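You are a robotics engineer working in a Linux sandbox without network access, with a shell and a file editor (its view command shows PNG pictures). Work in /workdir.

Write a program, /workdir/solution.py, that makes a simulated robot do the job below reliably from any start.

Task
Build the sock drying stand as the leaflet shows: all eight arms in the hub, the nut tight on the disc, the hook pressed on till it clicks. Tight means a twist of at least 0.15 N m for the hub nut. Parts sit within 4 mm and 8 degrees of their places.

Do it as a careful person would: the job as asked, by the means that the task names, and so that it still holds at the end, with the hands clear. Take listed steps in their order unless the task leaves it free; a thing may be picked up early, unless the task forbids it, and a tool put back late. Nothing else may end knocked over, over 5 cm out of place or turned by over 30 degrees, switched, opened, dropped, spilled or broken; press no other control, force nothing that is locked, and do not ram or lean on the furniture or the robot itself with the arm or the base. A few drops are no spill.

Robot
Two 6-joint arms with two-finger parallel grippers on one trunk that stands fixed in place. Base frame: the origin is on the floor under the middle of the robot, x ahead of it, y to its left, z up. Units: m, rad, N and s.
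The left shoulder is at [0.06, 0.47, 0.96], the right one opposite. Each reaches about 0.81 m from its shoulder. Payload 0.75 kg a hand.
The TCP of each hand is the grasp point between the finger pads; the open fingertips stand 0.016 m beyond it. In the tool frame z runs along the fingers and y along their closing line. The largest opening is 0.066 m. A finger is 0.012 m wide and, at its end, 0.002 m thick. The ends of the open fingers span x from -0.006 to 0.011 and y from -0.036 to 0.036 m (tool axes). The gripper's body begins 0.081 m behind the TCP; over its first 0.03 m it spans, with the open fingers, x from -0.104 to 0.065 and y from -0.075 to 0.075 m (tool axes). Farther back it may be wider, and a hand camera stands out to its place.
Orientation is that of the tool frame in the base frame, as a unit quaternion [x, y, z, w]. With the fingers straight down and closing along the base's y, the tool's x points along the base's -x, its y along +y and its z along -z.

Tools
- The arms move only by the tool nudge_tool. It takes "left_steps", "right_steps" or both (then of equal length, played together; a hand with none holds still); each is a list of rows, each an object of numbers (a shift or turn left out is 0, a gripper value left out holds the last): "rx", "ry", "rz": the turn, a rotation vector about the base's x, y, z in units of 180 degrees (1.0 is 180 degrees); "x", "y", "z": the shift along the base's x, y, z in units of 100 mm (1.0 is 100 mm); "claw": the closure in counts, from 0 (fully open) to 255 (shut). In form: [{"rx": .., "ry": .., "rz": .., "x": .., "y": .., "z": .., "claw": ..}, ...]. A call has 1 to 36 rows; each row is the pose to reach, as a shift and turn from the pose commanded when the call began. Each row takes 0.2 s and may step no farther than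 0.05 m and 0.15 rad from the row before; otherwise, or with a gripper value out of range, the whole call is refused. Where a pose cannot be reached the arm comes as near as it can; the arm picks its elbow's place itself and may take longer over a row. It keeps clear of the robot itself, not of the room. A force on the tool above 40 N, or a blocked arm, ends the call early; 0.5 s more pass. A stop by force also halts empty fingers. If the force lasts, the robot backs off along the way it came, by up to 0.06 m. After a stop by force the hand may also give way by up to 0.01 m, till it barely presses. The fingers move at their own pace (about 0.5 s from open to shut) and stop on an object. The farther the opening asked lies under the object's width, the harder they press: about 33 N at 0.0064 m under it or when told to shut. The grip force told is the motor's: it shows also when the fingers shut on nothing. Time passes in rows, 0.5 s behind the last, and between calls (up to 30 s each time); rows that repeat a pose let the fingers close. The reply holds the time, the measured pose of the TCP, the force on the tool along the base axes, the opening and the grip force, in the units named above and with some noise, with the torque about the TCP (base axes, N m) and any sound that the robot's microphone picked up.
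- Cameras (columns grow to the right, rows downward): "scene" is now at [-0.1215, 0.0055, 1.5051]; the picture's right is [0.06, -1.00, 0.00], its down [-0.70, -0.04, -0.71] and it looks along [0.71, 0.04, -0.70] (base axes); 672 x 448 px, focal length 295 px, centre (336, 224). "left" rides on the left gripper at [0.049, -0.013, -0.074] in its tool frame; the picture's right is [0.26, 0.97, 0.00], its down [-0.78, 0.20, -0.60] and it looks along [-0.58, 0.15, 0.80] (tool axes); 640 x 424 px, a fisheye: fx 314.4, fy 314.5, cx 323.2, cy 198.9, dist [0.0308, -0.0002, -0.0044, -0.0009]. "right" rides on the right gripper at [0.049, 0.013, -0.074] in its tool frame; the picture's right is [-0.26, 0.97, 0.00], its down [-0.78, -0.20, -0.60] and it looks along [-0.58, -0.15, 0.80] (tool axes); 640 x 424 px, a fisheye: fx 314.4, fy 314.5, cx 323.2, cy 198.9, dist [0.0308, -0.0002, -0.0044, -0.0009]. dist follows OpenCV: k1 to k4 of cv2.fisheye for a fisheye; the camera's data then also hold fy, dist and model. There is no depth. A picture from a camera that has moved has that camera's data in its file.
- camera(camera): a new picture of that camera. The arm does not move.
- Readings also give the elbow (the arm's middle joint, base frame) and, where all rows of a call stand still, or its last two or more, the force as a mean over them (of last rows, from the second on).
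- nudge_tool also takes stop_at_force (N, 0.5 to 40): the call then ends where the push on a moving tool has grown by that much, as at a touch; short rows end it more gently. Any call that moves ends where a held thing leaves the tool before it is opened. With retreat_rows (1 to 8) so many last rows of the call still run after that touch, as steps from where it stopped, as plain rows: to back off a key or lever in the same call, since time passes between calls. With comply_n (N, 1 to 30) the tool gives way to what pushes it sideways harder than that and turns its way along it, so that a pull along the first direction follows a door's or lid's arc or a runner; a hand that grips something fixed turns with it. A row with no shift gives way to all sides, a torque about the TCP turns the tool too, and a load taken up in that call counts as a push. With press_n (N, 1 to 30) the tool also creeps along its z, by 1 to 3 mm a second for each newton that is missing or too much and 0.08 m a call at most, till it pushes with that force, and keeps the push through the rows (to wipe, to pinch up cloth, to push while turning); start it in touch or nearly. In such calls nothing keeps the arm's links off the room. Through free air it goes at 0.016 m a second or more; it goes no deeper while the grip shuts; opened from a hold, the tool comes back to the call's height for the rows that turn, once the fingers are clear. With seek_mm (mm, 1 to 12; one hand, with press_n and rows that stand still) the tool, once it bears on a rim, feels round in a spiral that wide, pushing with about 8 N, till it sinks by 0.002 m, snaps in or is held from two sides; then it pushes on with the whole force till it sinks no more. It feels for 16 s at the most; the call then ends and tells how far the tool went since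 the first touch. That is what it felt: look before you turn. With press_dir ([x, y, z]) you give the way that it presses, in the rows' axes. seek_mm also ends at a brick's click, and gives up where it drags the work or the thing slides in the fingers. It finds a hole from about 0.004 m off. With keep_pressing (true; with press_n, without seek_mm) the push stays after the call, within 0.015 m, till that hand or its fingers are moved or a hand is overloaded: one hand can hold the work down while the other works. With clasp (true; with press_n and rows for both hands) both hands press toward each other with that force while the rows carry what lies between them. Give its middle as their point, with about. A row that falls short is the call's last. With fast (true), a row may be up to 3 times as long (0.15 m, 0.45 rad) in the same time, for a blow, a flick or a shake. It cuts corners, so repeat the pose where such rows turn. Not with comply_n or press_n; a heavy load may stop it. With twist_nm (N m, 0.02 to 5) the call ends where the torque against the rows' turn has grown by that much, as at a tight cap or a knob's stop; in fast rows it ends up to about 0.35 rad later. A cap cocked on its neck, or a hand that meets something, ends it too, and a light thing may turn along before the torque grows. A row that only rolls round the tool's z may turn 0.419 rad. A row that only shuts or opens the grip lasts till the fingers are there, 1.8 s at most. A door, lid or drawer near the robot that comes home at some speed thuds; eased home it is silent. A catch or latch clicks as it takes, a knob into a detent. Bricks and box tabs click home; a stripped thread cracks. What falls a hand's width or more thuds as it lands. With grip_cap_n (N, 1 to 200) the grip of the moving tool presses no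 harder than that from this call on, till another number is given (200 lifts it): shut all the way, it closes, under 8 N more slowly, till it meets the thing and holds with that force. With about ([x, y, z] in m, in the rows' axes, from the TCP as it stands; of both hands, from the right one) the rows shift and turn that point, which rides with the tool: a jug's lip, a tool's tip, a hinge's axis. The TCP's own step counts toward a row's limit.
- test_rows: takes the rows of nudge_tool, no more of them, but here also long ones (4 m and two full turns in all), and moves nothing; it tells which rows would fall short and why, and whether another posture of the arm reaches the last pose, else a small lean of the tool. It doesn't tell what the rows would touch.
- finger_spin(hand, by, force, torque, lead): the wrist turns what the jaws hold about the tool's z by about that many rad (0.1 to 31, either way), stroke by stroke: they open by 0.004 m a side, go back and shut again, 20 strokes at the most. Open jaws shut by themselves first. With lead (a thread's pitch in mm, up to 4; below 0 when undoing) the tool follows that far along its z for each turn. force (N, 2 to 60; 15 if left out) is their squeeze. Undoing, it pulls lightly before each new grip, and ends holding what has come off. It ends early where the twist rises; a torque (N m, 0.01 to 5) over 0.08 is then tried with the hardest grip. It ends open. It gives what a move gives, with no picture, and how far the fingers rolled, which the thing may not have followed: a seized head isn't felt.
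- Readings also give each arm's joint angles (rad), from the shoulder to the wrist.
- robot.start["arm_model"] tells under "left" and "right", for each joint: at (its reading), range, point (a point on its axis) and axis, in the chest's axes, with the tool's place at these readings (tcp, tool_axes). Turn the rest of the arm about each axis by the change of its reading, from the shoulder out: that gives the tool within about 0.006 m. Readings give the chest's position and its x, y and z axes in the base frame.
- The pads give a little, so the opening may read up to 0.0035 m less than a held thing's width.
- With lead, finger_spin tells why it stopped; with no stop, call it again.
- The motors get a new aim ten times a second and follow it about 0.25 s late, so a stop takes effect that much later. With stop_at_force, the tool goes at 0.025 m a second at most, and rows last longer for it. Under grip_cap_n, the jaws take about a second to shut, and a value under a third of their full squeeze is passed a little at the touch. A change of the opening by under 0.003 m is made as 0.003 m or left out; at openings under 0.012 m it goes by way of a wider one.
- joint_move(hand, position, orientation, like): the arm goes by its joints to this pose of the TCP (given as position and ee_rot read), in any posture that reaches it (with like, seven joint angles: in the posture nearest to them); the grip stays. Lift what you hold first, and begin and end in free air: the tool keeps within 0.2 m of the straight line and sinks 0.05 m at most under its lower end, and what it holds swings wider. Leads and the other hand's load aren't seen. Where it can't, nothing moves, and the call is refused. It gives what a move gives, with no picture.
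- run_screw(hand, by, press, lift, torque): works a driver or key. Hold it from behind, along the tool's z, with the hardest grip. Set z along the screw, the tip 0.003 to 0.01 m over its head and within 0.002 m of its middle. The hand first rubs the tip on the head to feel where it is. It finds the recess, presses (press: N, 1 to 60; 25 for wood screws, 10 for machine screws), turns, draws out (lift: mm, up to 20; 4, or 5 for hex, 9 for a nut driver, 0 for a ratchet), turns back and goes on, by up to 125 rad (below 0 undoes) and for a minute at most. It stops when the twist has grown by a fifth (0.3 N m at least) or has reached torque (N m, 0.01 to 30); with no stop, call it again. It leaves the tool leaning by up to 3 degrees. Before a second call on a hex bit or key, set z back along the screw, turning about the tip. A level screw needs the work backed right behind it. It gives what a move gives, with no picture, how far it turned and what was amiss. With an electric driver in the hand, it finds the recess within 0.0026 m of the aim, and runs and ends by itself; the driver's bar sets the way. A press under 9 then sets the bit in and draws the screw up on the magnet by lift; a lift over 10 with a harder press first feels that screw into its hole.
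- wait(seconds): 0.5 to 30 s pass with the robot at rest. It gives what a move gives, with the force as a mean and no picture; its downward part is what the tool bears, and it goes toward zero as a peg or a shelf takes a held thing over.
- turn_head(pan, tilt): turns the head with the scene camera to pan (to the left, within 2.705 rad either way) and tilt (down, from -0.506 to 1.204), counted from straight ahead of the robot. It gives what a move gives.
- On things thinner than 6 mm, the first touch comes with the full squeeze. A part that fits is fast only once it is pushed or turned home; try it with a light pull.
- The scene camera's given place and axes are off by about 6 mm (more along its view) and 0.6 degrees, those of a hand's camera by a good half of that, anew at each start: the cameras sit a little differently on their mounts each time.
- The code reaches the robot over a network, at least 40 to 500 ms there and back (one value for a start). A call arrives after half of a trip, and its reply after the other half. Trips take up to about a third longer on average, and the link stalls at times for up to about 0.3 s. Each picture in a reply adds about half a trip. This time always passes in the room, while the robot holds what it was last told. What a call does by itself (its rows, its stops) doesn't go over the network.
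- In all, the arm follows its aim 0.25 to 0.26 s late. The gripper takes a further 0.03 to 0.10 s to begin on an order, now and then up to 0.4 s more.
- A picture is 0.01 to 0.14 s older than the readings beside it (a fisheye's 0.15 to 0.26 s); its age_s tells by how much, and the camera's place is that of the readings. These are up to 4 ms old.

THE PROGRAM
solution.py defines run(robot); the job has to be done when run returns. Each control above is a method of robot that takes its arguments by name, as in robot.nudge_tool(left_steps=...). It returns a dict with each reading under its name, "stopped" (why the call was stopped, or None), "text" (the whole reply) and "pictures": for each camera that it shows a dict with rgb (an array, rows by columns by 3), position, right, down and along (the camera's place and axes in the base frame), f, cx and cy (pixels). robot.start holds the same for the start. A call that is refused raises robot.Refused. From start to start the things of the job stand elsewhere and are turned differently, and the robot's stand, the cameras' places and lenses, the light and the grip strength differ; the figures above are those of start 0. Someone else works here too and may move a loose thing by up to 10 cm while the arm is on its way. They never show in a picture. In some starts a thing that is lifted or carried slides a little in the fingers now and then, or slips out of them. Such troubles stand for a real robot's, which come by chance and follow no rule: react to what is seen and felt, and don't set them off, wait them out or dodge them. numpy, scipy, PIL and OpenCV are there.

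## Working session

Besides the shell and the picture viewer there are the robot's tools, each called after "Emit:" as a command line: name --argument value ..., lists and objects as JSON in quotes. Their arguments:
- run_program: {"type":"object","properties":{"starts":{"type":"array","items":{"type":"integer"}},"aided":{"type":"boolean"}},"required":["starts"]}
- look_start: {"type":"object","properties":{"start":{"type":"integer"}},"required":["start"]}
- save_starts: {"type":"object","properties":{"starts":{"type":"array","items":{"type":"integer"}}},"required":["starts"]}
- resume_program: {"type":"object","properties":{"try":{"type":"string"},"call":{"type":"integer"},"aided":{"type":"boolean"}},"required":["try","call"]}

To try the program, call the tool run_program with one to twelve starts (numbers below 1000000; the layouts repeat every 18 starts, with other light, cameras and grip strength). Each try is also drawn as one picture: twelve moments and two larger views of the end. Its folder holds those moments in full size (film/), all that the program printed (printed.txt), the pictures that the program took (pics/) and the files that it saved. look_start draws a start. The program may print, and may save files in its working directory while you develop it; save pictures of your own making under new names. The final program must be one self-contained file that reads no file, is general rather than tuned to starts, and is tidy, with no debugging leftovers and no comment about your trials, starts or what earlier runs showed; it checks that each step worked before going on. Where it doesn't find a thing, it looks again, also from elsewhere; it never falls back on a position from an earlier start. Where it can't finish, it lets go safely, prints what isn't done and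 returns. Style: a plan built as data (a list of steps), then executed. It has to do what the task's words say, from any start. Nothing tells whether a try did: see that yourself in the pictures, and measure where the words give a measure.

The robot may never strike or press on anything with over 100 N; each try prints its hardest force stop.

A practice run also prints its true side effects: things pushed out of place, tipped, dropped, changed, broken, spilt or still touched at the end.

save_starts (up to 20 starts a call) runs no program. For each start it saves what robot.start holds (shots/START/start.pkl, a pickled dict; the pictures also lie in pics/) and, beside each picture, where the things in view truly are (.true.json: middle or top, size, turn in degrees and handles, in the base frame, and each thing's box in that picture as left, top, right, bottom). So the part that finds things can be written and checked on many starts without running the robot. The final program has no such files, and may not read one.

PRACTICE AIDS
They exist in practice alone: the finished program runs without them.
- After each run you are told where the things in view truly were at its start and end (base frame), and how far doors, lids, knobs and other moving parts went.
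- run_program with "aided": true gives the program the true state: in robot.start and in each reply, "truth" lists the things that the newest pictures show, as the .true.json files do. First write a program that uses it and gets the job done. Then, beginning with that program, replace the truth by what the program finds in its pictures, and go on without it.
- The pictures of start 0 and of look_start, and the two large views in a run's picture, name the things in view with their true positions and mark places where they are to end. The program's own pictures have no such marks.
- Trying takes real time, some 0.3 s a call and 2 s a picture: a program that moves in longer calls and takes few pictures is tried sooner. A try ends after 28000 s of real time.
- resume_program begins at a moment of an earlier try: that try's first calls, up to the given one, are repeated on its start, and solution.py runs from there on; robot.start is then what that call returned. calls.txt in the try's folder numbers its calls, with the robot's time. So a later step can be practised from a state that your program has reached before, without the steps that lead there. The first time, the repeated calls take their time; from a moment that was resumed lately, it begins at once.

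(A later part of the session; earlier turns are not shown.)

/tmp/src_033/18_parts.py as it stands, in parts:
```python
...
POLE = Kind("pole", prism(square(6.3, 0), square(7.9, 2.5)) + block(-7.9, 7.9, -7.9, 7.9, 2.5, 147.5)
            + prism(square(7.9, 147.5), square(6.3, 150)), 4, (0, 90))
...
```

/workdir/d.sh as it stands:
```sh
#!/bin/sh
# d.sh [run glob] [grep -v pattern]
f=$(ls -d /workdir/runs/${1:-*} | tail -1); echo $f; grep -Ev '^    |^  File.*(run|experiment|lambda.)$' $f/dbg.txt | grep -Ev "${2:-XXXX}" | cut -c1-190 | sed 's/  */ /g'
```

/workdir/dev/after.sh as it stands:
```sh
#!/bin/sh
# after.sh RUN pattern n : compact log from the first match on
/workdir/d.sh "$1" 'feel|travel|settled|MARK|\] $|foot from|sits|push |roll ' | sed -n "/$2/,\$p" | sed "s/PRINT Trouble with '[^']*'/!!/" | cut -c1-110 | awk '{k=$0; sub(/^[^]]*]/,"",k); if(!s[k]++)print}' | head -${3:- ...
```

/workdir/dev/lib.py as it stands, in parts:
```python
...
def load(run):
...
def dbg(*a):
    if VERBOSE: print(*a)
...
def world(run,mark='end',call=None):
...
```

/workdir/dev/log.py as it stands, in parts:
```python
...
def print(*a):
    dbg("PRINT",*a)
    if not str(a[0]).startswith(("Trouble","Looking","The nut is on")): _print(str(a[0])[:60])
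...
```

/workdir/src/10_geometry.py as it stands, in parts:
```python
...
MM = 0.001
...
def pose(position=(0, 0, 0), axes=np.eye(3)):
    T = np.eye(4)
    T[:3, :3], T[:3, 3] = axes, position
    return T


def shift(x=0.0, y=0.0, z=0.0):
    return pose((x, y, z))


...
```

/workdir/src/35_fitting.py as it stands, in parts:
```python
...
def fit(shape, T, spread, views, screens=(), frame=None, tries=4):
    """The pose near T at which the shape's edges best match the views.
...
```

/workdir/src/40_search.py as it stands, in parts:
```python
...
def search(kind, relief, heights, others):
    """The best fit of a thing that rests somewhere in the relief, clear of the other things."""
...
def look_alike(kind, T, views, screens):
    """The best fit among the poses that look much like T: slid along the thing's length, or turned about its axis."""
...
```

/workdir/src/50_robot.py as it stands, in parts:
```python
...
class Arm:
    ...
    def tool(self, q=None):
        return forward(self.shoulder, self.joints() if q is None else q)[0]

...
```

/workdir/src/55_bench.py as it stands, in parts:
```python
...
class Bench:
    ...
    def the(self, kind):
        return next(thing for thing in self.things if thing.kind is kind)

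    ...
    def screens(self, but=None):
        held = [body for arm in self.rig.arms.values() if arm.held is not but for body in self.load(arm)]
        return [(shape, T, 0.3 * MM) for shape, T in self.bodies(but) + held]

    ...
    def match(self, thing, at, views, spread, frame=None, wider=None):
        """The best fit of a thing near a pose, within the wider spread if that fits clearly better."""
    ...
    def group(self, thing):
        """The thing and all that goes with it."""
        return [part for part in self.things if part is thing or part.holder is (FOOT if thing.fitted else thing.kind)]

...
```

```bash
cd /workdir && cat src/35_fitting.py; cat dev/lib.py | head -80; dev/after.sh 035_start50 'STEP pole' 40 | cut -c1-220
```

```text
# ---------------------------------------------------------------- fitting shapes to pictures

FAINT = 0.016


def outline(edges, eye):
    """Where the edge samples lie for an eye at this place."""
    centre, direction, radius = edges[:, :3], edges[:, 3:6], edges[:, 6:]
    sight = np.cross(direction, np.cross(eye - centre, direction))
    sine = np.minimum(np.abs(radius) / (np.linalg.norm(sight, axis=1, keepdims=True) + 1e-9), 1)
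    return centre + radius * np.sqrt(1 - sine ** 2) * np.cross(direction, unit(sight)) + abs(radius) * sine * unit(sight)


class Probe:
    """The edges that one view shows near the edges of a shape, up to reach pixels to either side."""

    def __init__(self, shape, T, view, screens, reach, stride=1):
        eye = view.pose[:3, 3]
        own_eye = apply(inverse(T), eye)
        local = outline(shape.edges[::stride], own_eye)
        points, direction = apply(T, local), shape.edges[::stride, 3:6] @ T[:3, :3].T
        seen = view.shows(view.project(points)) & (np.abs(np.sum(unit(points - eye) * direction, 1)) < 0.97)
        seen[seen] = ~shape.blocks(local[seen], own_eye, -0.15 * MM)
        seen[seen] = ~hidden(points[seen], eye, view.screens + list(screens))
        self.points, self.count = points[seen], seen.sum()
        if not self.count:
            return
        self.pixels = view.project(self.points)
        by_shift = (view.project(self.points[:, None] + 1e-5 * np.eye(3)) - self.pixels[:, None]) * 1e5
        along = np.einsum("ni,nij->nj", direction[seen], by_shift)
        self.weight = np.minimum(np.linalg.norm(along, axis=1) * 2 * MM / 5, 1)
        self.normal = unit(along)[:, ::-1] * [1, -1]
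        across = np.einsum("nij,nj->ni", by_shift, self.normal)
        self.by_step = np.c_[across, np.cross(self.points - T[:3, 3], across)]
        self.roughness = 0.5 * MM * np.linalg.norm(across, axis=1)
        self.sight = unit(self.points.mean(0) - eye)

        offsets = np.arange(-reach - 1, reach + 2)
        track = self.pixels[:, None] + offsets[:, None] * self.normal[:, None]
        x, y = view.slopes_at(track)
        nx, ny = self.normal.T[..., None, None].astype(np.float32)
        rise, skew = np.sqrt(((x * nx + y * ny) ** 2).mean(2)), ((y * nx - x * ny) ** 2).mean(2)
        before, here, after = rise[:, :-2], rise[:, 1:-1], rise[:, 2:]
        power = np.maximum(here ** 2 - 4 * skew[:, 1:-1], 0) * ((here > before) & (here >= after))
        self.strength = power / (power + FAINT ** 2) * (0.7 + 0.3 * np.tanh(here / (6 * FAINT)))
        bend = np.minimum(before + after - 2 * here, -1e-6)
        self.place = offsets[1:-1] + np.clip((before - after) / (2 * bend), -0.5, 0.5)
        self.reach = reach

    def match(self, step, blur):
        """For the shape moved by this step: how well each sample lies on an edge, and how far that is."""
        miss = self.place - (self.by_step @ step)[:, None]
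        pull = self.strength * np.exp(-0.5 * (miss / blur) ** 2)
        return pull.max(1), (pull * miss).sum(1) / (pull.sum(1) + 1e-9)

    def rate(self, steps, blur):
        """The same, roughly, for many steps at once."""
        nearness = np.exp(-0.5 * (np.arange(-3 * blur, 3 * blur + 1) / blur) ** 2)
        spread = np.minimum(cv2.filter2D(self.strength, -1, nearness[None], borderType=cv2.BORDER_CONSTANT), 0.9)
        column = np.clip(np.rint(self.by_step @ steps.T).astype(int) + self.reach + 1, 0, 2 * self.reach + 2)
        return self.weight @ np.take_along_axis(np.pad(spread, ((0, 0), (1, 1))), column, 1)


@dataclasses.dataclass
class Fit:
    pose: np.ndarray
    quality: float = 0.0
    support: float = 0.0
    strays: np.ndarray = None

    @property
    def merit(self):
        """The share of its edges that were found, marked down where they are few."""
        return self.quality * self.support / (self.support + 8)


def refine(shape, T, views, screens, expected, stiffness, rounds):
    """Draws a shape onto the nearest edges.

    Each camera may stray a little from its place, and more along its sight, as apparent size tells little."""
    strays = np.zeros((len(views), 6))
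    for blurs in rounds:
        probes = [Probe(shape, nudged(T, own), view, screens, int(3 * blurs[0] + 2))
                  for view, own in zip(views, strays)]
        step, moves = np.zeros(6), np.zeros_like(strays)
        for blur in blurs:
            normal, pull = stiffness.copy(), stiffness @ (between(T, expected) - step)
            support, total, own_terms = 0.0, 1e-9, []
            for k, probe in enumerate(probes):
                if not probe.count:
                    continue
                hold, miss = probe.match(step + moves[k], blur)
                weight = probe.weight * hold / (hold + 0.25) / (blur ** 2 + probe.roughness ** 2)
                H, g = weight * probe.by_step.T @ probe.by_step, weight * probe.by_step.T @ miss
                growth = np.abs(probe.by_step[:, :3] @ probe.sight)
                lengthwise = probe.sight * min(0.4 * (weight @ growth) / (weight @ growth ** 2 + 1e-9), 0.008)
                tether = np.linalg.inv(views[k].stray ** 2 * np.eye(3) + np.outer(lengthwise, lengthwise))
                loose = np.linalg.inv(H[:3, :3] + tether)
                own_pull = g[:3] - tether @ (strays[k] + moves[k])[:3]
                normal += H - H[:, :3] @ loose @ H[:3]
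                pull += g - H[:, :3] @ loose @ own_pull
                own_terms.append((k, loose @ own_pull, loose @ H[:3]))
                support, total = support + probe.weight @ hold, total + probe.weight.sum()
            change = np.linalg.solve(normal, pull)
            step += change
            for k, free, tied in own_terms:
                moves[k, :3] += free - tied @ change
        T, strays = nudged(T, step), strays + moves
    sideways = [np.cross(probe.sight, np.cross(own[:3], probe.sight)) if probe.count else np.zeros(3)
                for probe, own in zip(probes, strays)]
    return Fit(T, support / total, support, np.array(sideways))


def ranked(shape, poses, views, screens=()):
    """The poses, those first at which the views show the most edges near the shape's."""
    def rating(T):
        probes = [Probe(shape, T, view, screens, 6, stride=3) for view in views]
        return sum(probe.weight @ (probe.match(np.zeros(6), 2)[0] - 0.15) for probe in probes if probe.count)

    return sorted(poses, key=rating, reverse=True)


def fit(shape, T, spread, views, screens=(), frame=None, tries=4):
    """The pose near T at which the shape's edges best match the views.

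    spread tells how far it may shift and turn along the axes of the frame; without one, about its middle."""
    frame = pose(apply(T, shape.ball[0])) if frame is None else frame
    axes = frame[:3, :3]
    factor = np.block([[axes, cross_matrices(frame[:3, 3] - T[:3, 3]) @ axes], [0 * axes, axes]]) * spread
    stiffness = np.linalg.inv(factor @ factor.T)
    draws = np.random.default_rng(0).normal(size=(1500, 6))
    steps, rating, moves = draws @ factor.T, np.zeros(len(draws)), []
    for view in views:
        first = Probe(shape, T, view, screens, 1, stride=3)
        if first.count > 5:
            moves.append(first.by_step[::max(1, first.count // 12)] @ steps.T)
            size = np.sqrt(np.mean(moves[-1] ** 2))
            probe = Probe(shape, T, view, screens, int(min(3 * size + 3, 60)), stride=3)
            rating += probe.rate(steps, int(np.clip(size / 4, 2, 4)))
    if not moves:
        return Fit(T)
    moves, starts = np.vstack(moves), [T]
    for _ in range(tries - 1):
        best = rating.argmax()
        if rating[best] > 0:
            starts.append(nudged(T, steps[best]))
            rating[np.mean((moves - moves[:, [best]]) ** 2, 0) < 3.0 ** 2] = 0
    rough = [refine(shape, start, views, screens, T, stiffness, [(3, 3, 2, 2), (2, 1.4, 1, 1)])
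             for start in starts]
    best = max(rough, key=lambda f: f.support * f.quality - 0.2 * between(T, f.pose) @ stiffness @ between(T, f.pose))
    return refine(shape, best.pose, views, screens, T, stiffness, [(1.6, 1.3, 1, 0.8, 0.8, 0.8)])


import glob,pickle,time,sys,json,os
for _f in sorted(glob.glob('/workdir/src/*.py')): exec(compile(open(_f).read(),_f,'exec'))
np.set_printoptions(precision=4, suppress=True, linewidth=180)
fmt=lambda v,k='%5.1f':' '.join(k%x for x in np.ravel(v))
def load(run):
    d=pickle.load(open(sorted(glob.glob(f'/workdir/runs/{run}/log.pkl'))[0],'rb')); V=[]
    for x in d['views']:
        v=View.__new__(View); v.__dict__.update(x); v.rgb=cv2.imdecode(np.frombuffer(x['rgb'],np.uint8),1); v.screens=[]; v.stray=0.002 if v.camera=='scene' else 0.0005
        for side,(T,w) in zip(('left','right'),v.hands):
            if side==v.camera:
                v.tool=v.pose@inverse(d['dump']['cal'][side][1]); v.screens+=[(s,U,0.0008) for s,U in hand_bodies(v.tool,w)[:2]]
            else: v.screens+=[(s,U,0.002) for s,U in hand_bodies(T,w)]
        V.append(v)
    return d['log'],V,d['dump']
def sheet(ims,cols,path='/tmp/m.png'):
    h=max(i.shape[0] for i in ims); w=max(i.shape[1] for i in ims); M=np.zeros((h*((len(ims)-1)//cols+1),w*cols,3),np.uint8)
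    for k,i in enumerate(ims): M[h*(k//cols):h*(k//cols)+i.shape[0],w*(k%cols):w*(k%cols)+i.shape[1]]=i
    cv2.imwrite(path,M[...,::-1])
def crop(v,p,size,out=480,up=UP):
    """pinhole look-at crop of width size (m) at point p; returns image and projector"""
    eye=v.pose[:3,3]; z=unit(p-eye); d=np.linalg.norm(p-eye)
    if abs(z@up)>0.995: up=-v.pose[:3,1]
    x=unit(np.cross(z,up)); y=np.cross(z,x)
    g=(np.arange(out)-(out-1)/2)/out*size
    P=p+g[None,:,None]*x+g[:,None,None]*y
    uv=v.project(P).astype(np.float32)
    im=cv2.remap(v.rgb,uv[...,0],uv[...,1],cv2.INTER_CUBIC)
    def pr(Q):
        L=(Q-eye)@np.c_[x,y,z]; return L[...,:2]/L[...,2:]*d/size*out+(out-1)/2
    return im,pr
def tr(V,name,i=0,k=31): return ([t for t in V[k].truth if t['name']==name] or [t for v in V for t in v.truth or [] if t['name']==name])[i]
def tp(t): return pose([*t['centre'][:2],t['foot_top_z'][0]])@turn('z',t['yaw']*DEG)
def load_old(run):
    d=pickle.load(open(f'/workdir/runs/{run}/log.pkl','rb'))
    class R: start=d[0][2]; Refused=KeyError
    rig=Rig(R); V=[]
    if '17' in run:
        rig.arms['left'].calibrate(np.r_[32,-11,2.5,-60,41,15,-0.9,1.8,-2.4,7,-1,0,np.zeros(6)]*1e-3)
        rig.arms['right'].calibrate(np.r_[-2,-6,2,39,-25,-39,-3.8,0.1,4.2,3,3,-1,np.zeros(6)]*1e-3)
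    for name,kw,rep,_ in d[1:]:
        if name=='camera':
            R.camera=lambda camera,rep=rep: rep
            v=rig.look(kw['camera']); v.truth=rep.get('truth'); v.n=len(V); v.hands=[(a.tool(),a.opening()) for a in rig.arms.values()]; V.append(v)
        elif 'left_position' in rep: rig.readings=rep
    return V
def overlay(v,shape,T,size=None,out=400,p=None,screens=(),label=''):
    c,r=shape.ball; p=apply(T,c) if p is None else p
    im,pr=crop(v,p,size or 2.2*r,out); P=Probe(shape,T,v,screens,4)
    if P.count:
        h,_=P.match(np.zeros(6),1.0)
        for q,hh in zip(pr(P.points),h): cv2.circle(im,tuple(int(x) for x in q*16),16,(0,0,255) if hh>0.3 else (255,0,0),-1,cv2.LINE_AA,4)
    cv2.putText(im,f'{v.n}{v.camera[0]} {label}',(5,20),0,0.6,(255,0,255),1); return im
def measure(build,par,free,sets,rounds=6,stray=0.0007):
    """sets: list of [T, views]"""
    par=dict(par)
    for it in range(rounds):
        S=build(**par); Ds=[build(**{**par,k:par[k]+1e-4}).edges for k in free]; n=len(free); blur=[2,1.5,1.2,1,0.8,0.8,0.8,0.8][it]
        H=np.eye(n)/3.0**2; g=np.zeros(n); back=[]
        for s in sets:
            T,views=s[:2]; m=6+3*len(views); A=np.zeros((n+m,n+m)); b=np.zeros(n+m)
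            A[n:,n:]=np.diag(np.r_[[0.01]*3,[0.05]*3,[stray]*(m-6)]**-2.)
            if len(s)==2: s.append(np.zeros((len(views),6)))
            b[n+6:]=-s[2][:,:3].ravel()/stray**2
            for k,v in enumerate(views):
                Tk=nudged(T,s[2][k]); P=Probe(S,Tk,v,(),8)
                if not P.count: continue
                h,miss=P.match(np.zeros(6),blur); eye=apply(inverse(Tk),v.pose[:3,3]); J=np.zeros((P.count,n+m)); o=outline(S.edges[P.samples],eye)
                for j,E in enumerate(Ds): J[:,j]=np.sum((outline(E[P.samples],eye)-o)@T[:3,:3].T*P.by_step[:,:3],1)*1e4
                J[:,n:n+6]=P.by_step; J[:,n+6+3*k:n+9+3*k]=P.by_step[:,:3]; w=P.weight*h/(h+0.25)/blur**2
                A+=J.T*w@J; b+=J.T*w@miss
            L=np.linalg.inv(A[n:,n:]); H+=A[:n,:n]-A[:n,n:]@L@A[n:,:n]; g+=b[:n]-A[:n,n:]@L@b[n:]; back.append((L@b[n:],L@A[n:,:n]))
        d=np.linalg.solve(H,g)
        for k,x in zip(free,d): par[k]+=x
        for s,(u,W) in zip(sets,back):
            e=u-W@d; s[0]=nudged(s[0],e[:6]); s[2][:,:3]+=e[6:].reshape(-1,3)
    print('  '+'  '.join(f'{k}={par[k]:.2f}±{e:.2f}' for k,e in zip(free,np.sqrt(np.diag(np.linalg.inv(H))))))
    return par
def near(V,p,dmax=0.25):
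    return sorted([v for v in V if np.linalg.norm(p-v.pose[:3,3])<dmax and v.shows(v.project(p),25) and not hidden(p[None],v.pose[:3,3],v.screens,0.004)[0]],key=lambda v:np.linalg.norm(p-v.pose[:3,3]))
import copy
[82 v32 170s] STEP pole into the foot
[82 v32 170s] fetch pole (1.4354462483864388, 1, 38, [0, 3])
[82 v32 170s] grasp pole right lean 10 x up -0.17 skew 0 cost 0.2
[84 v33 177s] refit pole m 0.54 s 79 0.0 -0.0 0.3 -0.3 2.9 -2.1 
[89 v33 184s] shut 0.0147 32.4 0.3 0.7 0.3 -1.8 -0.1 0.9
[94 v35 196s] wider m 0.40 s 85 4.9 -4.3 -4.4 -47.3 -32.0 -1.4
[94 v35 196s] refit pole m 0.40 s 85 4.9 -4.3 -4.4 -47.3 -32.0 -1.4 
[94 v35 196s] refit foot m 0.59 s 223 0.7 0.5 -0.1 -1.8 -1.6 -2.7 
[97 v35 200s] touched [ 3.4 -2.6 -3.5] 26 -8 -2 25 -3 0
[102 v38 209s] refit pole m 0.43 s 133 5.0 -5.5 -0.9 -46.8 -37.7 -1.1 
[102 v38 209s] refit foot m 0.51 s 276 -0.3 -0.5 3.7 1.4 -0.0 -7.5 
[105 v38 214s] TEXT ['stopped (right hand): the held thing left the tool; the commanded pose is now the measur
[105 v38 214s] !!: stopped (right hand): the held thing left the tool; the commanded pose is now the measured 
[107 v38 216s] PRINT The pole has slipped.
[114 v41 235s] stand m 0.55 s 373 0.7 0.5 -2.8 0.7 4.0 -24.8
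[116 v42 241s] refit pole m 0.13 s 30 -3.3 -2.2 -2.6 -23.1 39.1 -0.4 
[122 v45 256s] refit pole m 0.00 s 0 0.0 0.0 0.0 0.0 0.0 0.0 
[122 v45 256s] refit pole m 0.13 s 5 -0.2 -0.1 -0.1 74.9 -130.7 -19.9 
[122 v45 256s] refit pole m 0.11 s 5 -0.3 -0.2 -0.0 51.0 -86.8 19.1 
[122 v45 256s] refit pole m 0.14 s 50 8.9 4.4 10.9 25.1 127.8 -39.5 
[122 v45 256s] search pole m 0.47 s 22 314.2 206.0 760.9 0.33
[122 v45 256s] fetch pole (0.20199754476501453, 0, 84, [0, 1])
[122 v45 256s] grasp pole left lean 30 x up 0.50 skew 0 cost 0.0
[124 v46 265s] refit pole m 0.14 s 20 -0.5 0.2 -0.1 3.2 19.5 12.1 
[124 v46 265s] !!: the pole is not where it was.
[130 v49 277s] refit pole m 0.05 s 5 0.6 0.3 0.1 -0.9 2.9 7.4 
[130 v49 277s] refit pole m 0.10 s 8 2.8 0.8 -1.7 -13.8 209.9 72.0 
[130 v49 277s] refit pole m 0.11 s 8 1.8 0.5 0.3 -3.1 93.1 93.6 
[130 v49 277s] refit pole m 0.11 s 9 0.4 0.0 1.0 7.3 -11.0 -0.6 
[130 v49 277s] refit pole m 0.09 s 8 1.8 1.3 6.6 67.0 58.3 -5.0 
[130 v49 277s] wider m 0.29 s 91 5.4 -6.9 5.1 15.6 -195.0 32.9
[130 v49 277s] refit pole m 0.29 s 91 5.4 -6.9 5.1 15.6 -195.0 32.9 
[130 v49 277s] search pole m 0.36 s 43 169.4 436.8 754.2 0.32
[136 v52 287s] refit pole m 0.04 s 8 1.6 0.7 0.3 5.5 -9.7 6.3 
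[136 v52 287s] refit pole m 0.10 s 16 -3.9 0.2 8.1 170.5 111.4 53.3 
[136 v52 287s] refit pole m 0.14 s 19 3.7 -0.9 9.1 13.1 77.0 82.0 
[136 v52 287s] refit pole m 0.08 s 12 0.2 -0.1 0.9 10.8 -16.0 -1.2 
[136 v52 287s] refit pole m 0.09 s 14 1.6 1.5 9.7 164.9 -46.7 79.2 
[136 v52 287s] refit pole m 0.17 s 114 6.2 -2.7 4.6 45.7 -194.6 38.1 
[136 v52 287s] search pole m 0.31 s 127 288.4 168.9 782.6 0.27
```

```bash
cd /workdir && cat dev/go.py; sed -n 80,140p dev/lib.py; cat dev/fits.py; ls runs | tr '\n' ' '; df -h /workdir | tail -1
```

```text
if RESUME:
    _k=[''.join(s[0].split()[:1+s[0].startswith('arm')]) for s in PLAN]
    if FROM.startswith('fail'):
        _i=_k.index(AT); _s=PLAN[_i]; _first=[1]
        def _f(w,*a):
            if _first: _first.pop(); raise Failure('resumed')
            _s[1](w,*a)
        PLAN[:]=[(_s[0],_f,*_s[2:])]+PLAN[_i+1:]
    else: PLAN[:]=PLAN[_k.index(FROM)+1:]
if globals().get('UNTIL'): PLAN[:]=PLAN[:[''.join(s[0].split()[:1+s[0].startswith('arm')]) for s in PLAN].index(UNTIL)+1]
import copy
def seen_from(v,T):
    w,back=copy.copy(v),inverse(T); w.pose=back@v.pose; w.screens=[(s,back@U,m) for s,U,m in v.screens]; return w
View.seen_from=seen_from
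def dbg(*a):
    if VERBOSE: print(*a)
VERBOSE=True
def note(*a): return ''
def plot(sets,title='',size=(400,300),lines=False):
    im=np.full((size[1],size[0],3),255,np.uint8); A=np.vstack([np.c_[x,y] for x,y in sets if len(x)]); lo,hi=A.min(0),A.max(0); pad=(hi-lo)*0.08+1e-9; lo-=pad; hi+=pad
    P=lambda x,y:(int((x-lo[0])/(hi[0]-lo[0])*size[0]),int((hi[1]-y)/(hi[1]-lo[1])*size[1]))
    for d in (0,1):
        st=10**np.floor(np.log10((hi[d]-lo[d])/4)); st*=5 if (hi[d]-lo[d])/st>20 else 2 if (hi[d]-lo[d])/st>9 else 1
        for v in np.arange(np.ceil(lo[d]/st),hi[d]/st)*st:
            a,b=(P(v,lo[1]),P(v,hi[1])) if d==0 else (P(lo[0],v),P(hi[0],v)); cv2.line(im,a,b,(220,220,220)); cv2.putText(im,'%g'%round(v,6),(a[0]+1,a[1]-3),0,0.35,(0,0,0))
    for (x,y),c in zip(sets,itertools.cycle([(255,0,0),(0,150,0),(0,0,255),(200,150,0),(200,0,200),(0,170,170),(0,0,0),(130,130,130)])):
        for p in zip(x,y): cv2.circle(im,P(*p),2,c,-1)
        if lines: cv2.polylines(im,[np.array([P(*p) for p in zip(x,y)])],False,c)
    cv2.putText(im,title,(40,14),0,0.5,(0,0,0)); return im
def world(run,mark='end',call=None):
    d=pickle.load(open(sorted(glob.glob(f'/workdir/runs/{run}*/log.pkl'))[0],'rb')); S=d['dump']['marks'][mark]
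    class R: start=S['start']; Refused=KeyError
    w=Builder(R); w.rig.readings=S['readings']; w.rig.head_mount=S['head']; b=w.bench; b.height,b.rim=S['height'],S['rim']; b.table_edge=Shape([],S['edge'].astype(float))
    for t,e in zip(b.things,S['things']): t.__dict__.update(e); t.holder={'foot':FOOT,'arm board':RACK,'hub board':BOARD}.get(e['holder']) if 'holder' in e else FOOT if e['fitted'] or t.kind is FOOT else RACK if t.kind is PEG_ARM else None
    for a,e in zip(w.arms,S['arms']): a.__dict__.update(e); a.held=None if e['held'] is None else b.things[e['held']]
    if call: w.rig.readings=next(c['r'] for c in d['log'][call-1::-1] if 'left_position' in c['r'])
    return w
# fits.py RUN size_mm kind local_z(mm or x,y,z) view...   overlays all stored fits
exec(open('/workdir/dev/lib.py').read())
L,V,D=load(sys.argv[1]+'*'); KINDS={k.name:k for k in list(globals().values()) if isinstance(k,Kind)}
size=float(sys.argv[2])*MM; p=np.array(eval(sys.argv[4]) if ',' in sys.argv[4] else (0,0,float(sys.argv[4])))*MM; ims=[]
for n in map(int,sys.argv[5:]):
    v=V[n]; F={k:v.pose@T for k,T,m in v.fits}
    if sys.argv[3] not in F: ims.append(cv2.resize(v.rgb,(400,265))); continue
    im,pr=crop(v,apply(F[sys.argv[3]],p),size,400)
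    for k,T in F.items():
        P=Probe(KINDS[k].shape,T,v,[(KINDS[j].shape,U,0) for j,U in F.items() if j!=k],4)
        if P.count:
            for q,h in zip(pr(P.points),P.match(np.zeros(6),1.0)[0]): cv2.circle(im,tuple(int(x) for x in np.clip(q,-1e4,1e4)*16),16,(0,0,255) if h>0.3 else (255,0,0),-1,cv2.LINE_AA,4)
    cv2.putText(im,f'{n}{v.camera[0]}',(5,20),0,0.6,(255,0,255),1); ims.append(im)
sheet(ims,min(4,len(ims)))
002_start2 003_start2 004_start11 004_start17 005_start17 006_start17 007_start3 007_start8 008_start3 009_start6 010_start6 011_start6 012_start6 013_start6 014_start6 015_start6 016_start6 017_start6 018_start6 019_start6 020_start6 021_start6 022_start6 023_start6 024_start6 025_start6 026_start6 027_start0 027_start3 028_start1 028_start11 028_start14 028_start2 029_start1 029_start11 029_start14 029_start2 029_start4 029_start5 029_start7 029_start8 030_start10 030_start11 030_start12 030_start14 030_start4 030_start9 031_start22 031_start24 031_start28 031_start29 031_start30 031_start31 031_start32 031_start33 031_start34 031_start35 032_start22 032_start31 032_start34 032_start36 032_start37 032_start45 032_start49 033_start38 033_start39 033_start41 033_start42 033_start43 033_start44 033_start47 034_start42 035_start39 035_start42 035_start46 035_start48 035_start50 035_start51 035_start53 /dev/vda        252G  5.6G   76G   7% /
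```

```bash
cd /workdir && cat dev/log.py; for r in runs/03[1-5]*; do echo "$r: $(awk '/STEP pole/{f=1} /STEP hub/{f=0} f' $r/dbg.txt | grep -E 'shut|refit pole' | sed -n '2,4p' | cut -c1-75 | tr -s ' ' | tr '\n' '|')"; done
```

```text
import pickle, time, traceback, base64, zlib
np.set_printoptions(precision=4, suppress=True, linewidth=200, legacy='1.25')
fmt=lambda v,k='%5.1f':' '.join(k%x for x in np.ravel(v))
LOG=[]; TXT=[]; VIEWS=[]; DUMP={'marks':{}}; CLOCK=[0]; RESUME=None
def dbg(*a): TXT.append(f'[{len(LOG)} v{len(VIEWS)-1} {CLOCK[0]:.0f}s] '+' '.join(str(x) for x in a))
def note(views,kind,found):
    for k,v in enumerate(views): v.fits.append((kind.name,inverse(v.pose)@(found.pose if found.strays is None else pose(found.strays[k])@found.pose),found.merit))
    return ''
_print=print
def print(*a):
    dbg("PRINT",*a)
    if not str(a[0]).startswith(("Trouble","Looking","The nut is on")): _print(str(a[0])[:60])
_call=Rig.call
def _logged(self,name,**kw):
    try: r=_call(self,name,**kw)
    except Failure: LOG.append(dict(name=name,kw=kw,r={})); raise
    LOG.append(dict(name=name,kw=kw,r={k:v for k,v in r.items() if k!='pictures'})); CLOCK[0]=r.get('clock',CLOCK[0])
    if r.get('truth'): DUMP['truth']=r['truth']
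    ex=[l for l in r['text'].split('\n') if not l.startswith(('left_','right_','chest','head','clock','taken','stops so')) and 'allow' not in l]
    if ex: dbg('   TEXT',str(ex)[:300])
    return r
Rig.call=_logged
_look=Rig.look
def _looked(self,c):
    v=_look(self,c); v.truth=LOG[-1]['r'].get('truth'); v.call=len(LOG); v.n=len(VIEWS); v.fits=[]; v.hands=[(a.tool(),a.opening()) for a in self.arms.values()]; VIEWS.append(v)
    for old in VIEWS[-60:-59]: old.__dict__.pop('slopes',None)
    return v
Rig.look=_looked
_play=Arm.play
def _played(self,*a,**k):
    try: return _play(self,*a,**k)
    finally:
        if LOG: LOG[-1].update(side=self.side,aim=self.aim.copy(),q=self.joints(),sag=self.sag(self.joints()),way=self.way.copy())
Arm.play=_played
_hop=Arm.hop
def _hopped(self,*a,**k):
    try: return _hop(self,*a,**k)
    finally: LOG[-1].update(side=self.side,aim=self.aim.copy(),q=self.joints(),sag=self.sag(self.joints()),way=self.way.copy())
Arm.hop=_hopped
_init=Mover.__init__
def _inited(self,robot):
    global W
    W=self
    if RESUME is None: DUMP['start']={k:(v if k!='pictures' else {c:{**p,'rgb':np.zeros((1,1,3))} for c,p in v.items()}) for k,v in robot.start.items()}; return _init(self,robot)
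    S=pickle.loads(zlib.decompress(base64.b64decode(RESUME))); DUMP['start']=S['start']; DUMP['base']=0
    class R: start=S['start']
    _init(self,R); self.rig.robot=robot; restore(self,S)
    if 'left_position' in robot.start: self.rig.readings=robot.start
Mover.__init__=_inited
def restore(w,S):
    w.rig.readings=S['readings']; w.rig.head_mount=S['head']; b=w.bench; b.height,b.rim=S['height'],S['rim']; b.table_edge=Shape([],S['edge'].astype(float))
    for t,d in zip(b.things,S['things']): t.__dict__.update(d); t.holder={'foot':FOOT,'arm board':RACK,'hub board':BOARD}.get(d['holder']) if 'holder' in d else FOOT if d['fitted'] or t.kind is FOOT else RACK if t.kind is PEG_ARM else None
    for a,d in zip(w.arms,S['arms']): a.__dict__.update(d); a.held=None if d['held'] is None else b.things[d['held']]
def mark(name):
    b=W.bench; dbg('MARK',name)
    if b.rim is None: return
    DUMP['marks'][name]=pickle.loads(pickle.dumps(dict(call=len(LOG),start=DUMP['start'],readings={k:v for k,v in W.rig.readings.items() if k not in('pictures','truth')},head=W.rig.head_mount,height=b.height,rim=b.rim,edge=b.table_edge.edges[::2].astype(np.float16),
        things=[{k:v.name if isinstance(v,Kind) else v for k,v in t.__dict__.items() if k!='kind'} for t in b.things],
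        arms=[{**{k:v for k,v in a.__dict__.items() if k not in('rig','limits')},'held':a.held and b.things.index(a.held)} for a in W.arms])))
def save():
    open('dbg.txt','w').write('\n'.join(TXT)+'\n')
    DUMP['cal']={a.side:(a.offset,a.mount,a.shoulder) for a in W.arms}
    vs=[{k:x for k,x in v.__dict__.items() if k in ('camera','rgb','focal','centre','fisheye','read','pose','joints','tool','truth','call','n','hands','fits')} for v in VIEWS]
    for v in vs: v['rgb']=cv2.imencode('.jpg',v['rgb'],[cv2.IMWRITE_JPEG_QUALITY,97,cv2.IMWRITE_JPEG_SAMPLING_FACTOR,cv2.IMWRITE_JPEG_SAMPLING_FACTOR_444])[1].tobytes()
    pickle.dump(dict(log=LOG,views=vs,dump=DUMP),open('log.pkl','wb'))
def truth(*names):
    for t in DUMP.get('truth',[]):
        if any(n in t['name'] for n in names) and t['foot_top_z'][1]>0.85 or t['name'] in names: dbg('   TRUTH',t['name'],t['centre'],t['yaw'],t['tilt'],t['foot_top_z'])
experiment=globals().get('run')
def run(robot):
    t0=time.time()
    try: experiment(robot)
    except BaseException: dbg(traceback.format_exc()); _print(traceback.format_exc()[-120:])
    finally: mark('end'); dbg('rss',__import__('resource').getrusage(0).ru_maxrss//1024,'cpu',time.process_time(),'wall',time.time()-t0); save()
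runs/031_start22: 
runs/031_start24: [104 v35 180s] shut 0.0149 32.8 0.4 0.2 0.5 1.9 4.7 0.0|[109 v37 194s] refit pole m 0.56 s 137 0.5 -0.3 -0.5 -7.0 -4.9 -2|[115 v40 206s] refit pole m 0.59 s 201 0.0 -0.0 -0.3 -0.5 -0.8 -1|
runs/031_start28: [90 v33 132s] shut 0.0149 30.0 -0.0 0.0 -0.3 0.2 3.1 -3.2|[95 v35 143s] refit pole m 0.64 s 125 0.8 -0.5 0.2 -3.9 -4.3 -6.|[102 v38 154s] refit pole m 0.59 s 178 -0.2 0.1 0.1 0.9 1.9 -4|
runs/031_start29: [91 v33 161s] shut 0.0149 26.7 0.8 0.3 1.0 0.6 -2.3 1.1|[96 v35 172s] refit pole m 0.57 s 103 -0.1 0.6 -0.2 -0.6 1.8 -2.|[102 v38 183s] refit pole m 0.62 s 143 -0.0 0.6 -0.1 4.3 0.1 -2|
runs/031_start30: [89 v33 162s] shut 0.015 32.6 0.6 -0.5 0.3 -0.2 -5.4 1.7|[94 v35 173s] refit pole m 0.62 s 128 0.4 -0.3 -0.3 -3.5 -0.6 1.|[100 v38 183s] refit pole m 0.62 s 190 0.2 0.0 -0.2 0.2 -1.1 -1|
runs/031_start31: [117 v37 227s] shut 0.015 33.1 -0.5 0.7 -0.3 -0.2 0.6 3.8|[122 v39 240s] refit pole m 0.59 s 157 0.6 0.2 -0.6 -2.8 -7.0 0|[130 v42 256s] refit pole m 0.63 s 218 0.1 0.1 -0.2 -0.1 -1.1 0|
runs/031_start32: [90 v33 175s] shut 0.0149 33.0 0.6 -1.5 -0.0 -10.9 -2.7 -3.5|[95 v35 187s] refit pole m 0.60 s 164 -1.0 1.4 0.1 8.0 5.0 -2.|[104 v38 202s] refit pole m 0.59 s 221 0.2 -0.2 -0.3 -3.6 -0.1 -0|
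runs/031_start33: [102 v35 169s] shut 0.015 24.1 -0.4 1.0 -0.5 2.0 2.1 2.1|[107 v37 180s] refit pole m 0.64 s 149 -0.3 -0.5 -1.7 -1.1 -1.4 1|[114 v40 191s] refit pole m 0.62 s 202 0.1 0.4 -0.3 2.2 -0.6 0|
runs/031_start34: [107 v35 182s] shut 0.015 28.9 -0.0 1.0 -0.2 2.6 -1.1 -2.6|[112 v37 193s] refit pole m 0.54 s 116 -0.1 -0.9 0.7 -5.1 2.2 10|[120 v40 205s] refit pole m 0.54 s 168 -0.0 0.0 0.1 1.7 0.2 -4|
runs/031_start35: [91 v33 154s] shut 0.0148 33.0 -0.6 1.1 -0.1 13.3 3.2 -1.3|[97 v35 171s] refit pole m 0.59 s 102 0.6 -0.5 0.6 -1.3 -5.6 3.|[105 v38 184s] refit pole m 0.63 s 168 0.2 -0.1 0.3 0.4 -1.2 3|
runs/032_start22: [93 v33 182s] shut 0.0148 28.0 0.9 0.1 1.3 2.9 2.6 0.7|[98 v35 193s] refit pole m 0.62 s 109 -1.1 1.4 0.4 6.4 8.0 1.|[104 v38 205s] refit pole m 0.59 s 173 -0.4 0.1 0.1 0.9 2.9 -1|
runs/032_start31: [102 v35 214s] shut 0.015 33.4 -0.3 0.5 -1.2 -1.3 2.2 -0.0|[107 v37 226s] refit pole m 0.59 s 142 0.4 0.6 -0.3 -1.4 -3.6 -3|[113 v40 239s] refit pole m 0.59 s 197 -0.1 0.0 -0.1 -0.5 0.8 -0|
runs/032_start34: [106 v35 182s] shut 0.015 28.5 0.3 -0.1 -0.6 -3.7 -1.6 -1.5|[111 v37 192s] refit pole m 0.52 s 107 -1.0 0.2 0.5 3.0 11.9 6|[119 v40 204s] refit pole m 0.52 s 159 0.1 0.1 0.0 2.0 -0.2 -9|
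runs/032_start36: [91 v33 166s] shut 0.0148 33.0 0.1 1.0 -0.4 -0.2 -0.5 2.3|[96 v35 177s] refit pole m 0.56 s 153 1.8 2.0 -0.2 9.9 -13.1 10.|[102 v38 188s] refit pole m 0.58 s 209 -0.0 0.1 -0.1 -2.0 1.5 6|
runs/032_start37: [94 v33 162s] shut 0.0148 33.3 0.6 0.4 -0.4 -1.3 6.8 7.8|[100 v35 180s] refit pole m 0.62 s 219 -0.5 -0.2 -0.1 -1.9 4.0 -13|[109 v38 194s] refit pole m 0.64 s 270 -0.4 0.0 -0.2 -1.9 3.3 -5|
runs/032_start45: [90 v33 164s] shut 0.015 23.4 -0.8 -0.3 -1.0 -1.3 0.2 0.2|[99 v36 178s] refit pole m 0.03 s 11 -0.9 -1.3 -0.4 -6.9 1.3 6.7|[99 v36 178s] refit pole m 0.06 s 21 1.5 0.1 -2.0 117.6 -86.6 66.3|
runs/032_start49: [103 v35 175s] shut 0.0149 30.3 -0.2 0.5 0.1 -0.5 -0.2 -0.3|[108 v37 186s] refit pole m 0.53 s 149 1.1 0.1 -0.6 -2.7 -9.9 -6|[117 v40 199s] refit pole m 0.47 s 174 0.6 0.6 0.2 5.4 -6.1 -1|
runs/033_start38: [104 v35 205s] shut 0.0148 32.9 -0.6 0.2 -0.2 4.8 0.2 -2.2|[109 v37 217s] refit pole m 0.64 s 131 -0.4 0.0 0.1 -2.3 1.7 -1|[115 v40 228s] refit pole m 0.69 s 241 0.6 1.1 0.1 6.9 -4.1 2|
runs/033_start39: [89 v33 169s] shut 0.015 33.1 0.2 -0.1 -0.7 3.8 -1.2 -2.7|[95 v35 187s] refit pole m 0.63 s 121 0.8 0.0 -0.0 -0.2 -4.1 -5.|[103 v38 202s] refit pole m 0.63 s 192 -0.6 -1.4 -0.3 -9.8 3.8 -4|
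runs/033_start41: [75 v31 138s] shut 0.0148 32.6 -0.2 -0.8 -0.5 -2.6 3.1 -2.0|[81 v33 156s] refit pole m 0.55 s 96 -0.5 0.4 -0.0 3.9 6.5 -3.2|[87 v36 162s] refit pole m 0.55 s 184 0.5 0.5 -0.0 3.8 -2.8 19.|
runs/033_start42: [103 v35 210s] shut 0.015 33.3 0.1 -0.1 0.2 3.5 -1.0 -2.9|[108 v37 224s] refit pole m 0.56 s 188 1.0 2.0 -12.3 5.3 -5.4 -6|[116 v40 239s] refit pole m 0.56 s 240 0.1 0.1 -0.2 0.2 -0.9 -0|
runs/033_start43: [92 v33 167s] shut 0.015 30.9 1.2 -0.1 1.4 -3.5 -2.2 3.5|[98 v35 187s] refit pole m 0.66 s 177 0.6 0.2 0.4 2.6 -6.5 -11.|[106 v38 197s] refit pole m 0.63 s 288 -0.2 0.1 -0.1 0.6 1.2 -6|
runs/033_start44: [106 v35 193s] shut 0.015 33.0 0.4 -1.0 -0.2 -9.3 1.2 0.7|[112 v37 211s] refit pole m 0.68 s 149 -0.6 0.2 0.1 3.0 3.0 -1|[118 v40 223s] refit pole m 0.67 s 212 0.2 -0.5 -0.0 -3.4 -1.3 -4|
runs/033_start47: [92 v36 175s] refit pole m 0.57 s 143 -0.0 -0.1 0.9 4.6 -0.2 2.|[94 v37 178s] refit pole m 0.33 s 37 1.2 -1.0 -1.5 -2.5 -3.2 11.3|[99 v37 185s] shut 0.0149 29.5 -0.3 -0.1 -1.2 2.4 1.7 -3.7|
runs/034_start42: 
runs/035_start39: [90 v33 164s] shut 0.015 32.7 0.8 0.4 1.6 -3.5 3.1 -5.0|[95 v35 176s] refit pole m 0.60 s 167 0.5 -0.1 0.2 -1.4 -2.3 -3.|[101 v38 188s] refit pole m 0.58 s 217 0.4 0.4 -0.0 2.9 -2.1 0|
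runs/035_start42: [105 v35 212s] shut 0.015 33.0 0.4 0.3 0.5 0.8 -1.4 -2.6|[110 v37 225s] refit pole m 0.50 s 135 -0.1 -1.1 -0.8 -12.3 -0.2 -2|[119 v40 242s] refit pole m 0.56 s 196 0.6 0.8 -0.2 4.8 -3.6 -0|
runs/035_start46: [90 v33 162s] shut 0.015 33.1 -0.9 1.0 -0.4 -0.3 2.2 -2.7|[95 v35 173s] refit pole m 0.57 s 103 -0.3 3.1 0.1 21.2 2.8 -0.|[102 v38 183s] refit pole m 0.56 s 159 0.7 -3.3 0.0 -22.6 -4.7 -3|
runs/035_start48: [91 v33 156s] shut 0.015 33.3 0.7 1.2 -1.1 0.6 -3.0 1.0|[96 v35 167s] refit pole m 0.62 s 124 0.2 0.4 0.1 1.3 -1.7 -1.|[102 v38 177s] refit pole m 0.64 s 200 -0.2 0.7 0.2 4.1 1.3 -4|
runs/035_start50: [89 v33 184s] shut 0.0147 32.4 0.3 0.7 0.3 -1.8 -0.1 0.9|[94 v35 196s] refit pole m 0.40 s 85 4.9 -4.3 -4.4 -47.3 -32.0 -1.4|[102 v38 209s] refit pole m 0.43 s 133 5.0 -5.5 -0.9 -46.8 -37.7 -1|
runs/035_start51: [102 v35 163s] shut 0.0149 32.8 0.3 0.5 -0.9 -0.0 -1.8 5.9|[107 v37 173s] refit pole m 0.55 s 128 1.0 -0.9 -0.3 -10.3 -9.2 -1|[113 v40 184s] refit pole m 0.56 s 183 0.3 0.3 -0.1 1.3 -2.2 -1|
runs/035_start53: [107 v35 205s] shut 0.0149 32.9 0.5 0.7 0.0 5.6 -4.8 -1.5|[112 v37 217s] refit pole m 0.60 s 151 1.6 1.1 0.4 7.6 -12.5 8|[119 v40 230s] refit pole m 0.62 s 207 -0.2 -0.0 0.0 -0.8 2.6 -0|awk: fatal: cannot open file `runs/031_start22/dbg.txt' for reading: No such file or directory
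```

```bash
cd /workdir && cat > dev/slide.py <<'E'
exec(open('/workdir/dev/lib.py').read())
import re
VERBOSE=False
snug, slid = [MM, 0.5 * MM, MM, 0.01, 0.02, 0.01], [5 * MM, 0.5 * MM, 5 * MM, 0.015, 0.14, 0.015]
for run in sys.argv[1:]:
    txt=open(f'runs/{run}/dbg.txt').read(); txt=txt[txt.index('STEP pole'):]; txt=txt[txt.index(' shut'):]
    n=int(re.search(r'\[\d+ v(\d+) \d+s\] +refit pole',txt).group(1))
    L,V,D=load(run); w=world(run,'place'); b=w.bench; pole=b.the(POLE)
    own,hl=V[n],V[n-1]; own.stray,hl.stray=0.2*MM,2*MM; views=[own,hl]
    T=own.pose@[f for f in own.fits if f[0]=='pole'][0][1]; fr=own.tool@shift(z=0.008); sc=b.screens(pole)
    out=run
    for s in ((0,) if 'start50' in run else (0,14,26)):
        at=shift(z=s*MM)@T; t=time.time()
        f=b.match(pole,at,views,snug,fr,slid); g=look_alike(POLE,f.pose,views,sc)
        out+=' | %2d: m %.2f dz %5.1f; la %.2f dz %5.1f'%(s,f.merit,1e3*(f.pose[2,3]-T[2,3]),g.merit,1e3*(g.pose[2,3]-T[2,3]))
    print(out,'%.1fs'%(time.time()-t),flush=True)
E
(python3 dev/slide.py 035_start50 035_start39 035_start42 035_start46 035_start48 035_start51 035_start53 032_start49 032_start34 > /tmp/a.txt 2>&1 &) ; python3 dev/slide.py 033_start38 033_start41 033_start42 033_start43 033_start44 032_start36 032_start37 032_start22 032_start31; sleep 5; cat /tmp/a.txt
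```

```text
033_start38 |  0: m 0.66 dz   0.2; la 0.66 dz   0.4 | 14: m 0.65 dz   1.3; la 0.66 dz   0.8 | 26: m 0.40 dz  19.8; la 0.39 dz  19.6 0.5s
033_start41 |  0: m 0.54 dz  -0.1; la 0.56 dz  -0.4 | 14: m 0.53 dz   0.6; la 0.54 dz   0.1 | 26: m 0.17 dz  23.6; la 0.55 dz  -1.8 0.4s
033_start42 |  0: m 0.59 dz   0.1; la 0.59 dz   0.3 | 14: m 0.54 dz   3.3; la 0.59 dz   0.3 | 26: m 0.48 dz  25.9; la 0.58 dz   0.7 0.6s
033_start43 |  0: m 0.67 dz   0.1; la 0.68 dz   0.1 | 14: m 0.67 dz   1.3; la 0.68 dz  -2.6 | 26: m 0.51 dz  18.3; la 0.65 dz -17.8 0.4s
033_start44 |  0: m 0.70 dz   0.2; la 0.70 dz   0.3 | 14: m 0.70 dz   1.0; la 0.71 dz   0.6 | 26: m 0.35 dz  26.0; la 0.70 dz   2.1 0.5s
032_start36 |  0: m 0.53 dz  -0.0; la 0.53 dz  -0.1 | 14: m 0.48 dz  13.7; la 0.53 dz  -0.2 | 26: m 0.44 dz  24.9; la 0.53 dz   0.0 0.5s
032_start37 |  0: m 0.61 dz  -0.0; la 0.61 dz  -0.1 | 14: m 0.61 dz   0.2; la 0.61 dz   0.0 | 26: m 0.41 dz  25.9; la 0.62 dz   0.3 0.4s
032_start22 |  0: m 0.63 dz   0.3; la 0.63 dz   0.6 | 14: m 0.65 dz   1.5; la 0.64 dz   1.1 | 26: m 0.36 dz   9.7; la 0.35 dz   8.8 0.3s
032_start31 |  0: m 0.56 dz   0.0; la 0.55 dz   0.1 | 14: m 0.51 dz   1.6; la 0.54 dz   0.5 | 26: m 0.37 dz  26.6; la 0.55 dz   0.0 0.4s
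035_start50 |  0: m 0.39 dz  -0.0; la 0.51 dz -16.9 0.6s
035_start39 |  0: m 0.62 dz   0.2; la 0.62 dz   0.4 | 14: m 0.50 dz  13.5; la 0.56 dz   0.4 | 26: m 0.43 dz  25.6; la 0.62 dz   0.1 0.6s
035_start42 |  0: m 0.47 dz  -0.0; la 0.47 dz  -0.1 | 14: m 0.44 dz   2.5; la 0.46 dz  -0.3 | 26: m 0.34 dz  25.2; la 0.47 dz   0.4 0.5s
035_start46 |  0: m 0.55 dz   0.0; la 0.54 dz  -0.0 | 14: m 0.54 dz   0.7; la 0.53 dz   0.3 | 26: m 0.32 dz   7.3; la 0.39 dz   4.2 0.3s
035_start48 |  0: m 0.65 dz   0.1; la 0.64 dz   0.2 | 14: m 0.64 dz   1.0; la 0.64 dz   0.6 | 26: m 0.40 dz  20.1; la 0.63 dz   1.1 0.4s
035_start51 |  0: m 0.56 dz   0.2; la 0.56 dz   0.4 | 14: m 0.57 dz   1.1; la 0.57 dz   0.8 | 26: m 0.43 dz  25.7; la 0.57 dz   0.9 0.6s
035_start53 |  0: m 0.56 dz  -0.1; la 0.56 dz  -0.0 | 14: m 0.50 dz  13.9; la 0.57 dz  -0.5 | 26: m 0.48 dz  25.9; la 0.57 dz   1.5 0.4s
032_start49 |  0: m 0.54 dz  -0.1; la 0.55 dz  -0.1 | 14: m 0.50 dz   2.4; la 0.54 dz  -0.2 | 26: m 0.37 dz  25.7; la 0.55 dz   0.2 0.4s
032_start34 |  0: m 0.50 dz  -0.1; la 0.50 dz  -0.2 | 14: m 0.45 dz  14.0; la 0.51 dz   1.4 | 26: m 0.46 dz  25.8; la 0.51 dz   1.3 0.4s
```

```bash
cd /workdir && python3 - <<'E'
s=open('dev/slide.py').read()
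s=s.replace("g=look_alike(POLE,f.pose,views,sc)","g=max((fit(POLE.shape,shift(z=-d*MM)@at,[3*MM,0.5*MM,3*MM,0.015,0.05,0.015],views,sc,fr,tries=2) for d in range(0,40,6)),key=lambda f:f.merit)")
open('dev/slide.py','w').write(s)
E
(python3 dev/slide.py 035_start50 035_start39 035_start42 035_start46 035_start48 035_start51 035_start53 032_start49 032_start34 > /tmp/a.txt 2>&1 &) ; python3 dev/slide.py 033_start38 033_start41 033_start42 033_start43 033_start44 032_start36 032_start37 032_start22 032_start31; sleep 8; cat /tmp/a.txt
```

```text
033_start38 |  0: m 0.66 dz   0.2; la 0.65 dz   0.4 | 14: m 0.65 dz   1.3; la 0.66 dz   0.6 | 26: m 0.40 dz  19.8; la 0.66 dz   0.6 0.6s
033_start41 |  0: m 0.54 dz  -0.1; la 0.55 dz  -0.3 | 14: m 0.53 dz   0.6; la 0.54 dz   0.0 | 26: m 0.17 dz  23.6; la 0.54 dz   0.0 0.5s
033_start42 |  0: m 0.59 dz   0.1; la 0.59 dz   0.2 | 14: m 0.54 dz   3.3; la 0.59 dz   1.0 | 26: m 0.48 dz  25.9; la 0.59 dz   1.0 0.6s
033_start43 |  0: m 0.67 dz   0.1; la 0.69 dz  -3.4 | 14: m 0.67 dz   1.3; la 0.70 dz  -3.2 | 26: m 0.51 dz  18.3; la 0.70 dz  -3.2 0.6s
033_start44 |  0: m 0.70 dz   0.2; la 0.71 dz   0.3 | 14: m 0.70 dz   1.0; la 0.71 dz   0.5 | 26: m 0.35 dz  26.0; la 0.71 dz   0.5 0.6s
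032_start36 |  0: m 0.53 dz  -0.0; la 0.53 dz  -0.2 | 14: m 0.48 dz  13.7; la 0.53 dz   0.0 | 26: m 0.44 dz  24.9; la 0.53 dz   0.0 0.7s
032_start37 |  0: m 0.61 dz  -0.0; la 0.61 dz  -0.0 | 14: m 0.61 dz   0.2; la 0.62 dz   0.4 | 26: m 0.41 dz  25.9; la 0.62 dz   0.4 0.9s
032_start22 |  0: m 0.63 dz   0.3; la 0.63 dz   0.6 | 14: m 0.65 dz   1.5; la 0.65 dz   0.9 | 26: m 0.36 dz   9.7; la 0.65 dz   0.9 0.3s
032_start31 |  0: m 0.56 dz   0.0; la 0.56 dz   0.0 | 14: m 0.51 dz   1.6; la 0.56 dz   0.2 | 26: m 0.37 dz  26.6; la 0.56 dz   0.2 0.4s
035_start50 |  0: m 0.39 dz  -0.0; la 0.49 dz -16.4 0.9s
035_start39 |  0: m 0.62 dz   0.2; la 0.62 dz   0.4 | 14: m 0.50 dz  13.5; la 0.62 dz   0.1 | 26: m 0.43 dz  25.6; la 0.62 dz   0.1 0.5s
035_start42 |  0: m 0.47 dz  -0.0; la 0.47 dz  -0.1 | 14: m 0.44 dz   2.5; la 0.47 dz   0.1 | 26: m 0.34 dz  25.2; la 0.47 dz   0.1 0.6s
035_start46 |  0: m 0.55 dz   0.0; la 0.54 dz  -0.8 | 14: m 0.54 dz   0.7; la 0.54 dz   0.2 | 26: m 0.32 dz   7.3; la 0.54 dz   0.2 0.5s
035_start48 |  0: m 0.65 dz   0.1; la 0.63 dz   0.3 | 14: m 0.64 dz   1.0; la 0.64 dz   0.6 | 26: m 0.40 dz  20.1; la 0.64 dz   0.6 0.5s
035_start51 |  0: m 0.56 dz   0.2; la 0.57 dz   0.4 | 14: m 0.57 dz   1.1; la 0.57 dz   0.6 | 26: m 0.43 dz  25.7; la 0.57 dz   0.6 0.5s
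035_start53 |  0: m 0.56 dz  -0.1; la 0.56 dz   0.0 | 14: m 0.50 dz  13.9; la 0.57 dz   0.4 | 26: m 0.48 dz  25.9; la 0.57 dz   0.4 0.7s
032_start49 |  0: m 0.54 dz  -0.1; la 0.54 dz  -0.1 | 14: m 0.50 dz   2.4; la 0.54 dz   0.0 | 26: m 0.37 dz  25.7; la 0.54 dz   0.0 0.8s
032_start34 |  0: m 0.50 dz  -0.1; la 0.50 dz  -0.2 | 14: m 0.45 dz  14.0; la 0.51 dz   0.6 | 26: m 0.46 dz  25.8; la 0.51 dz   0.6 0.3s
```

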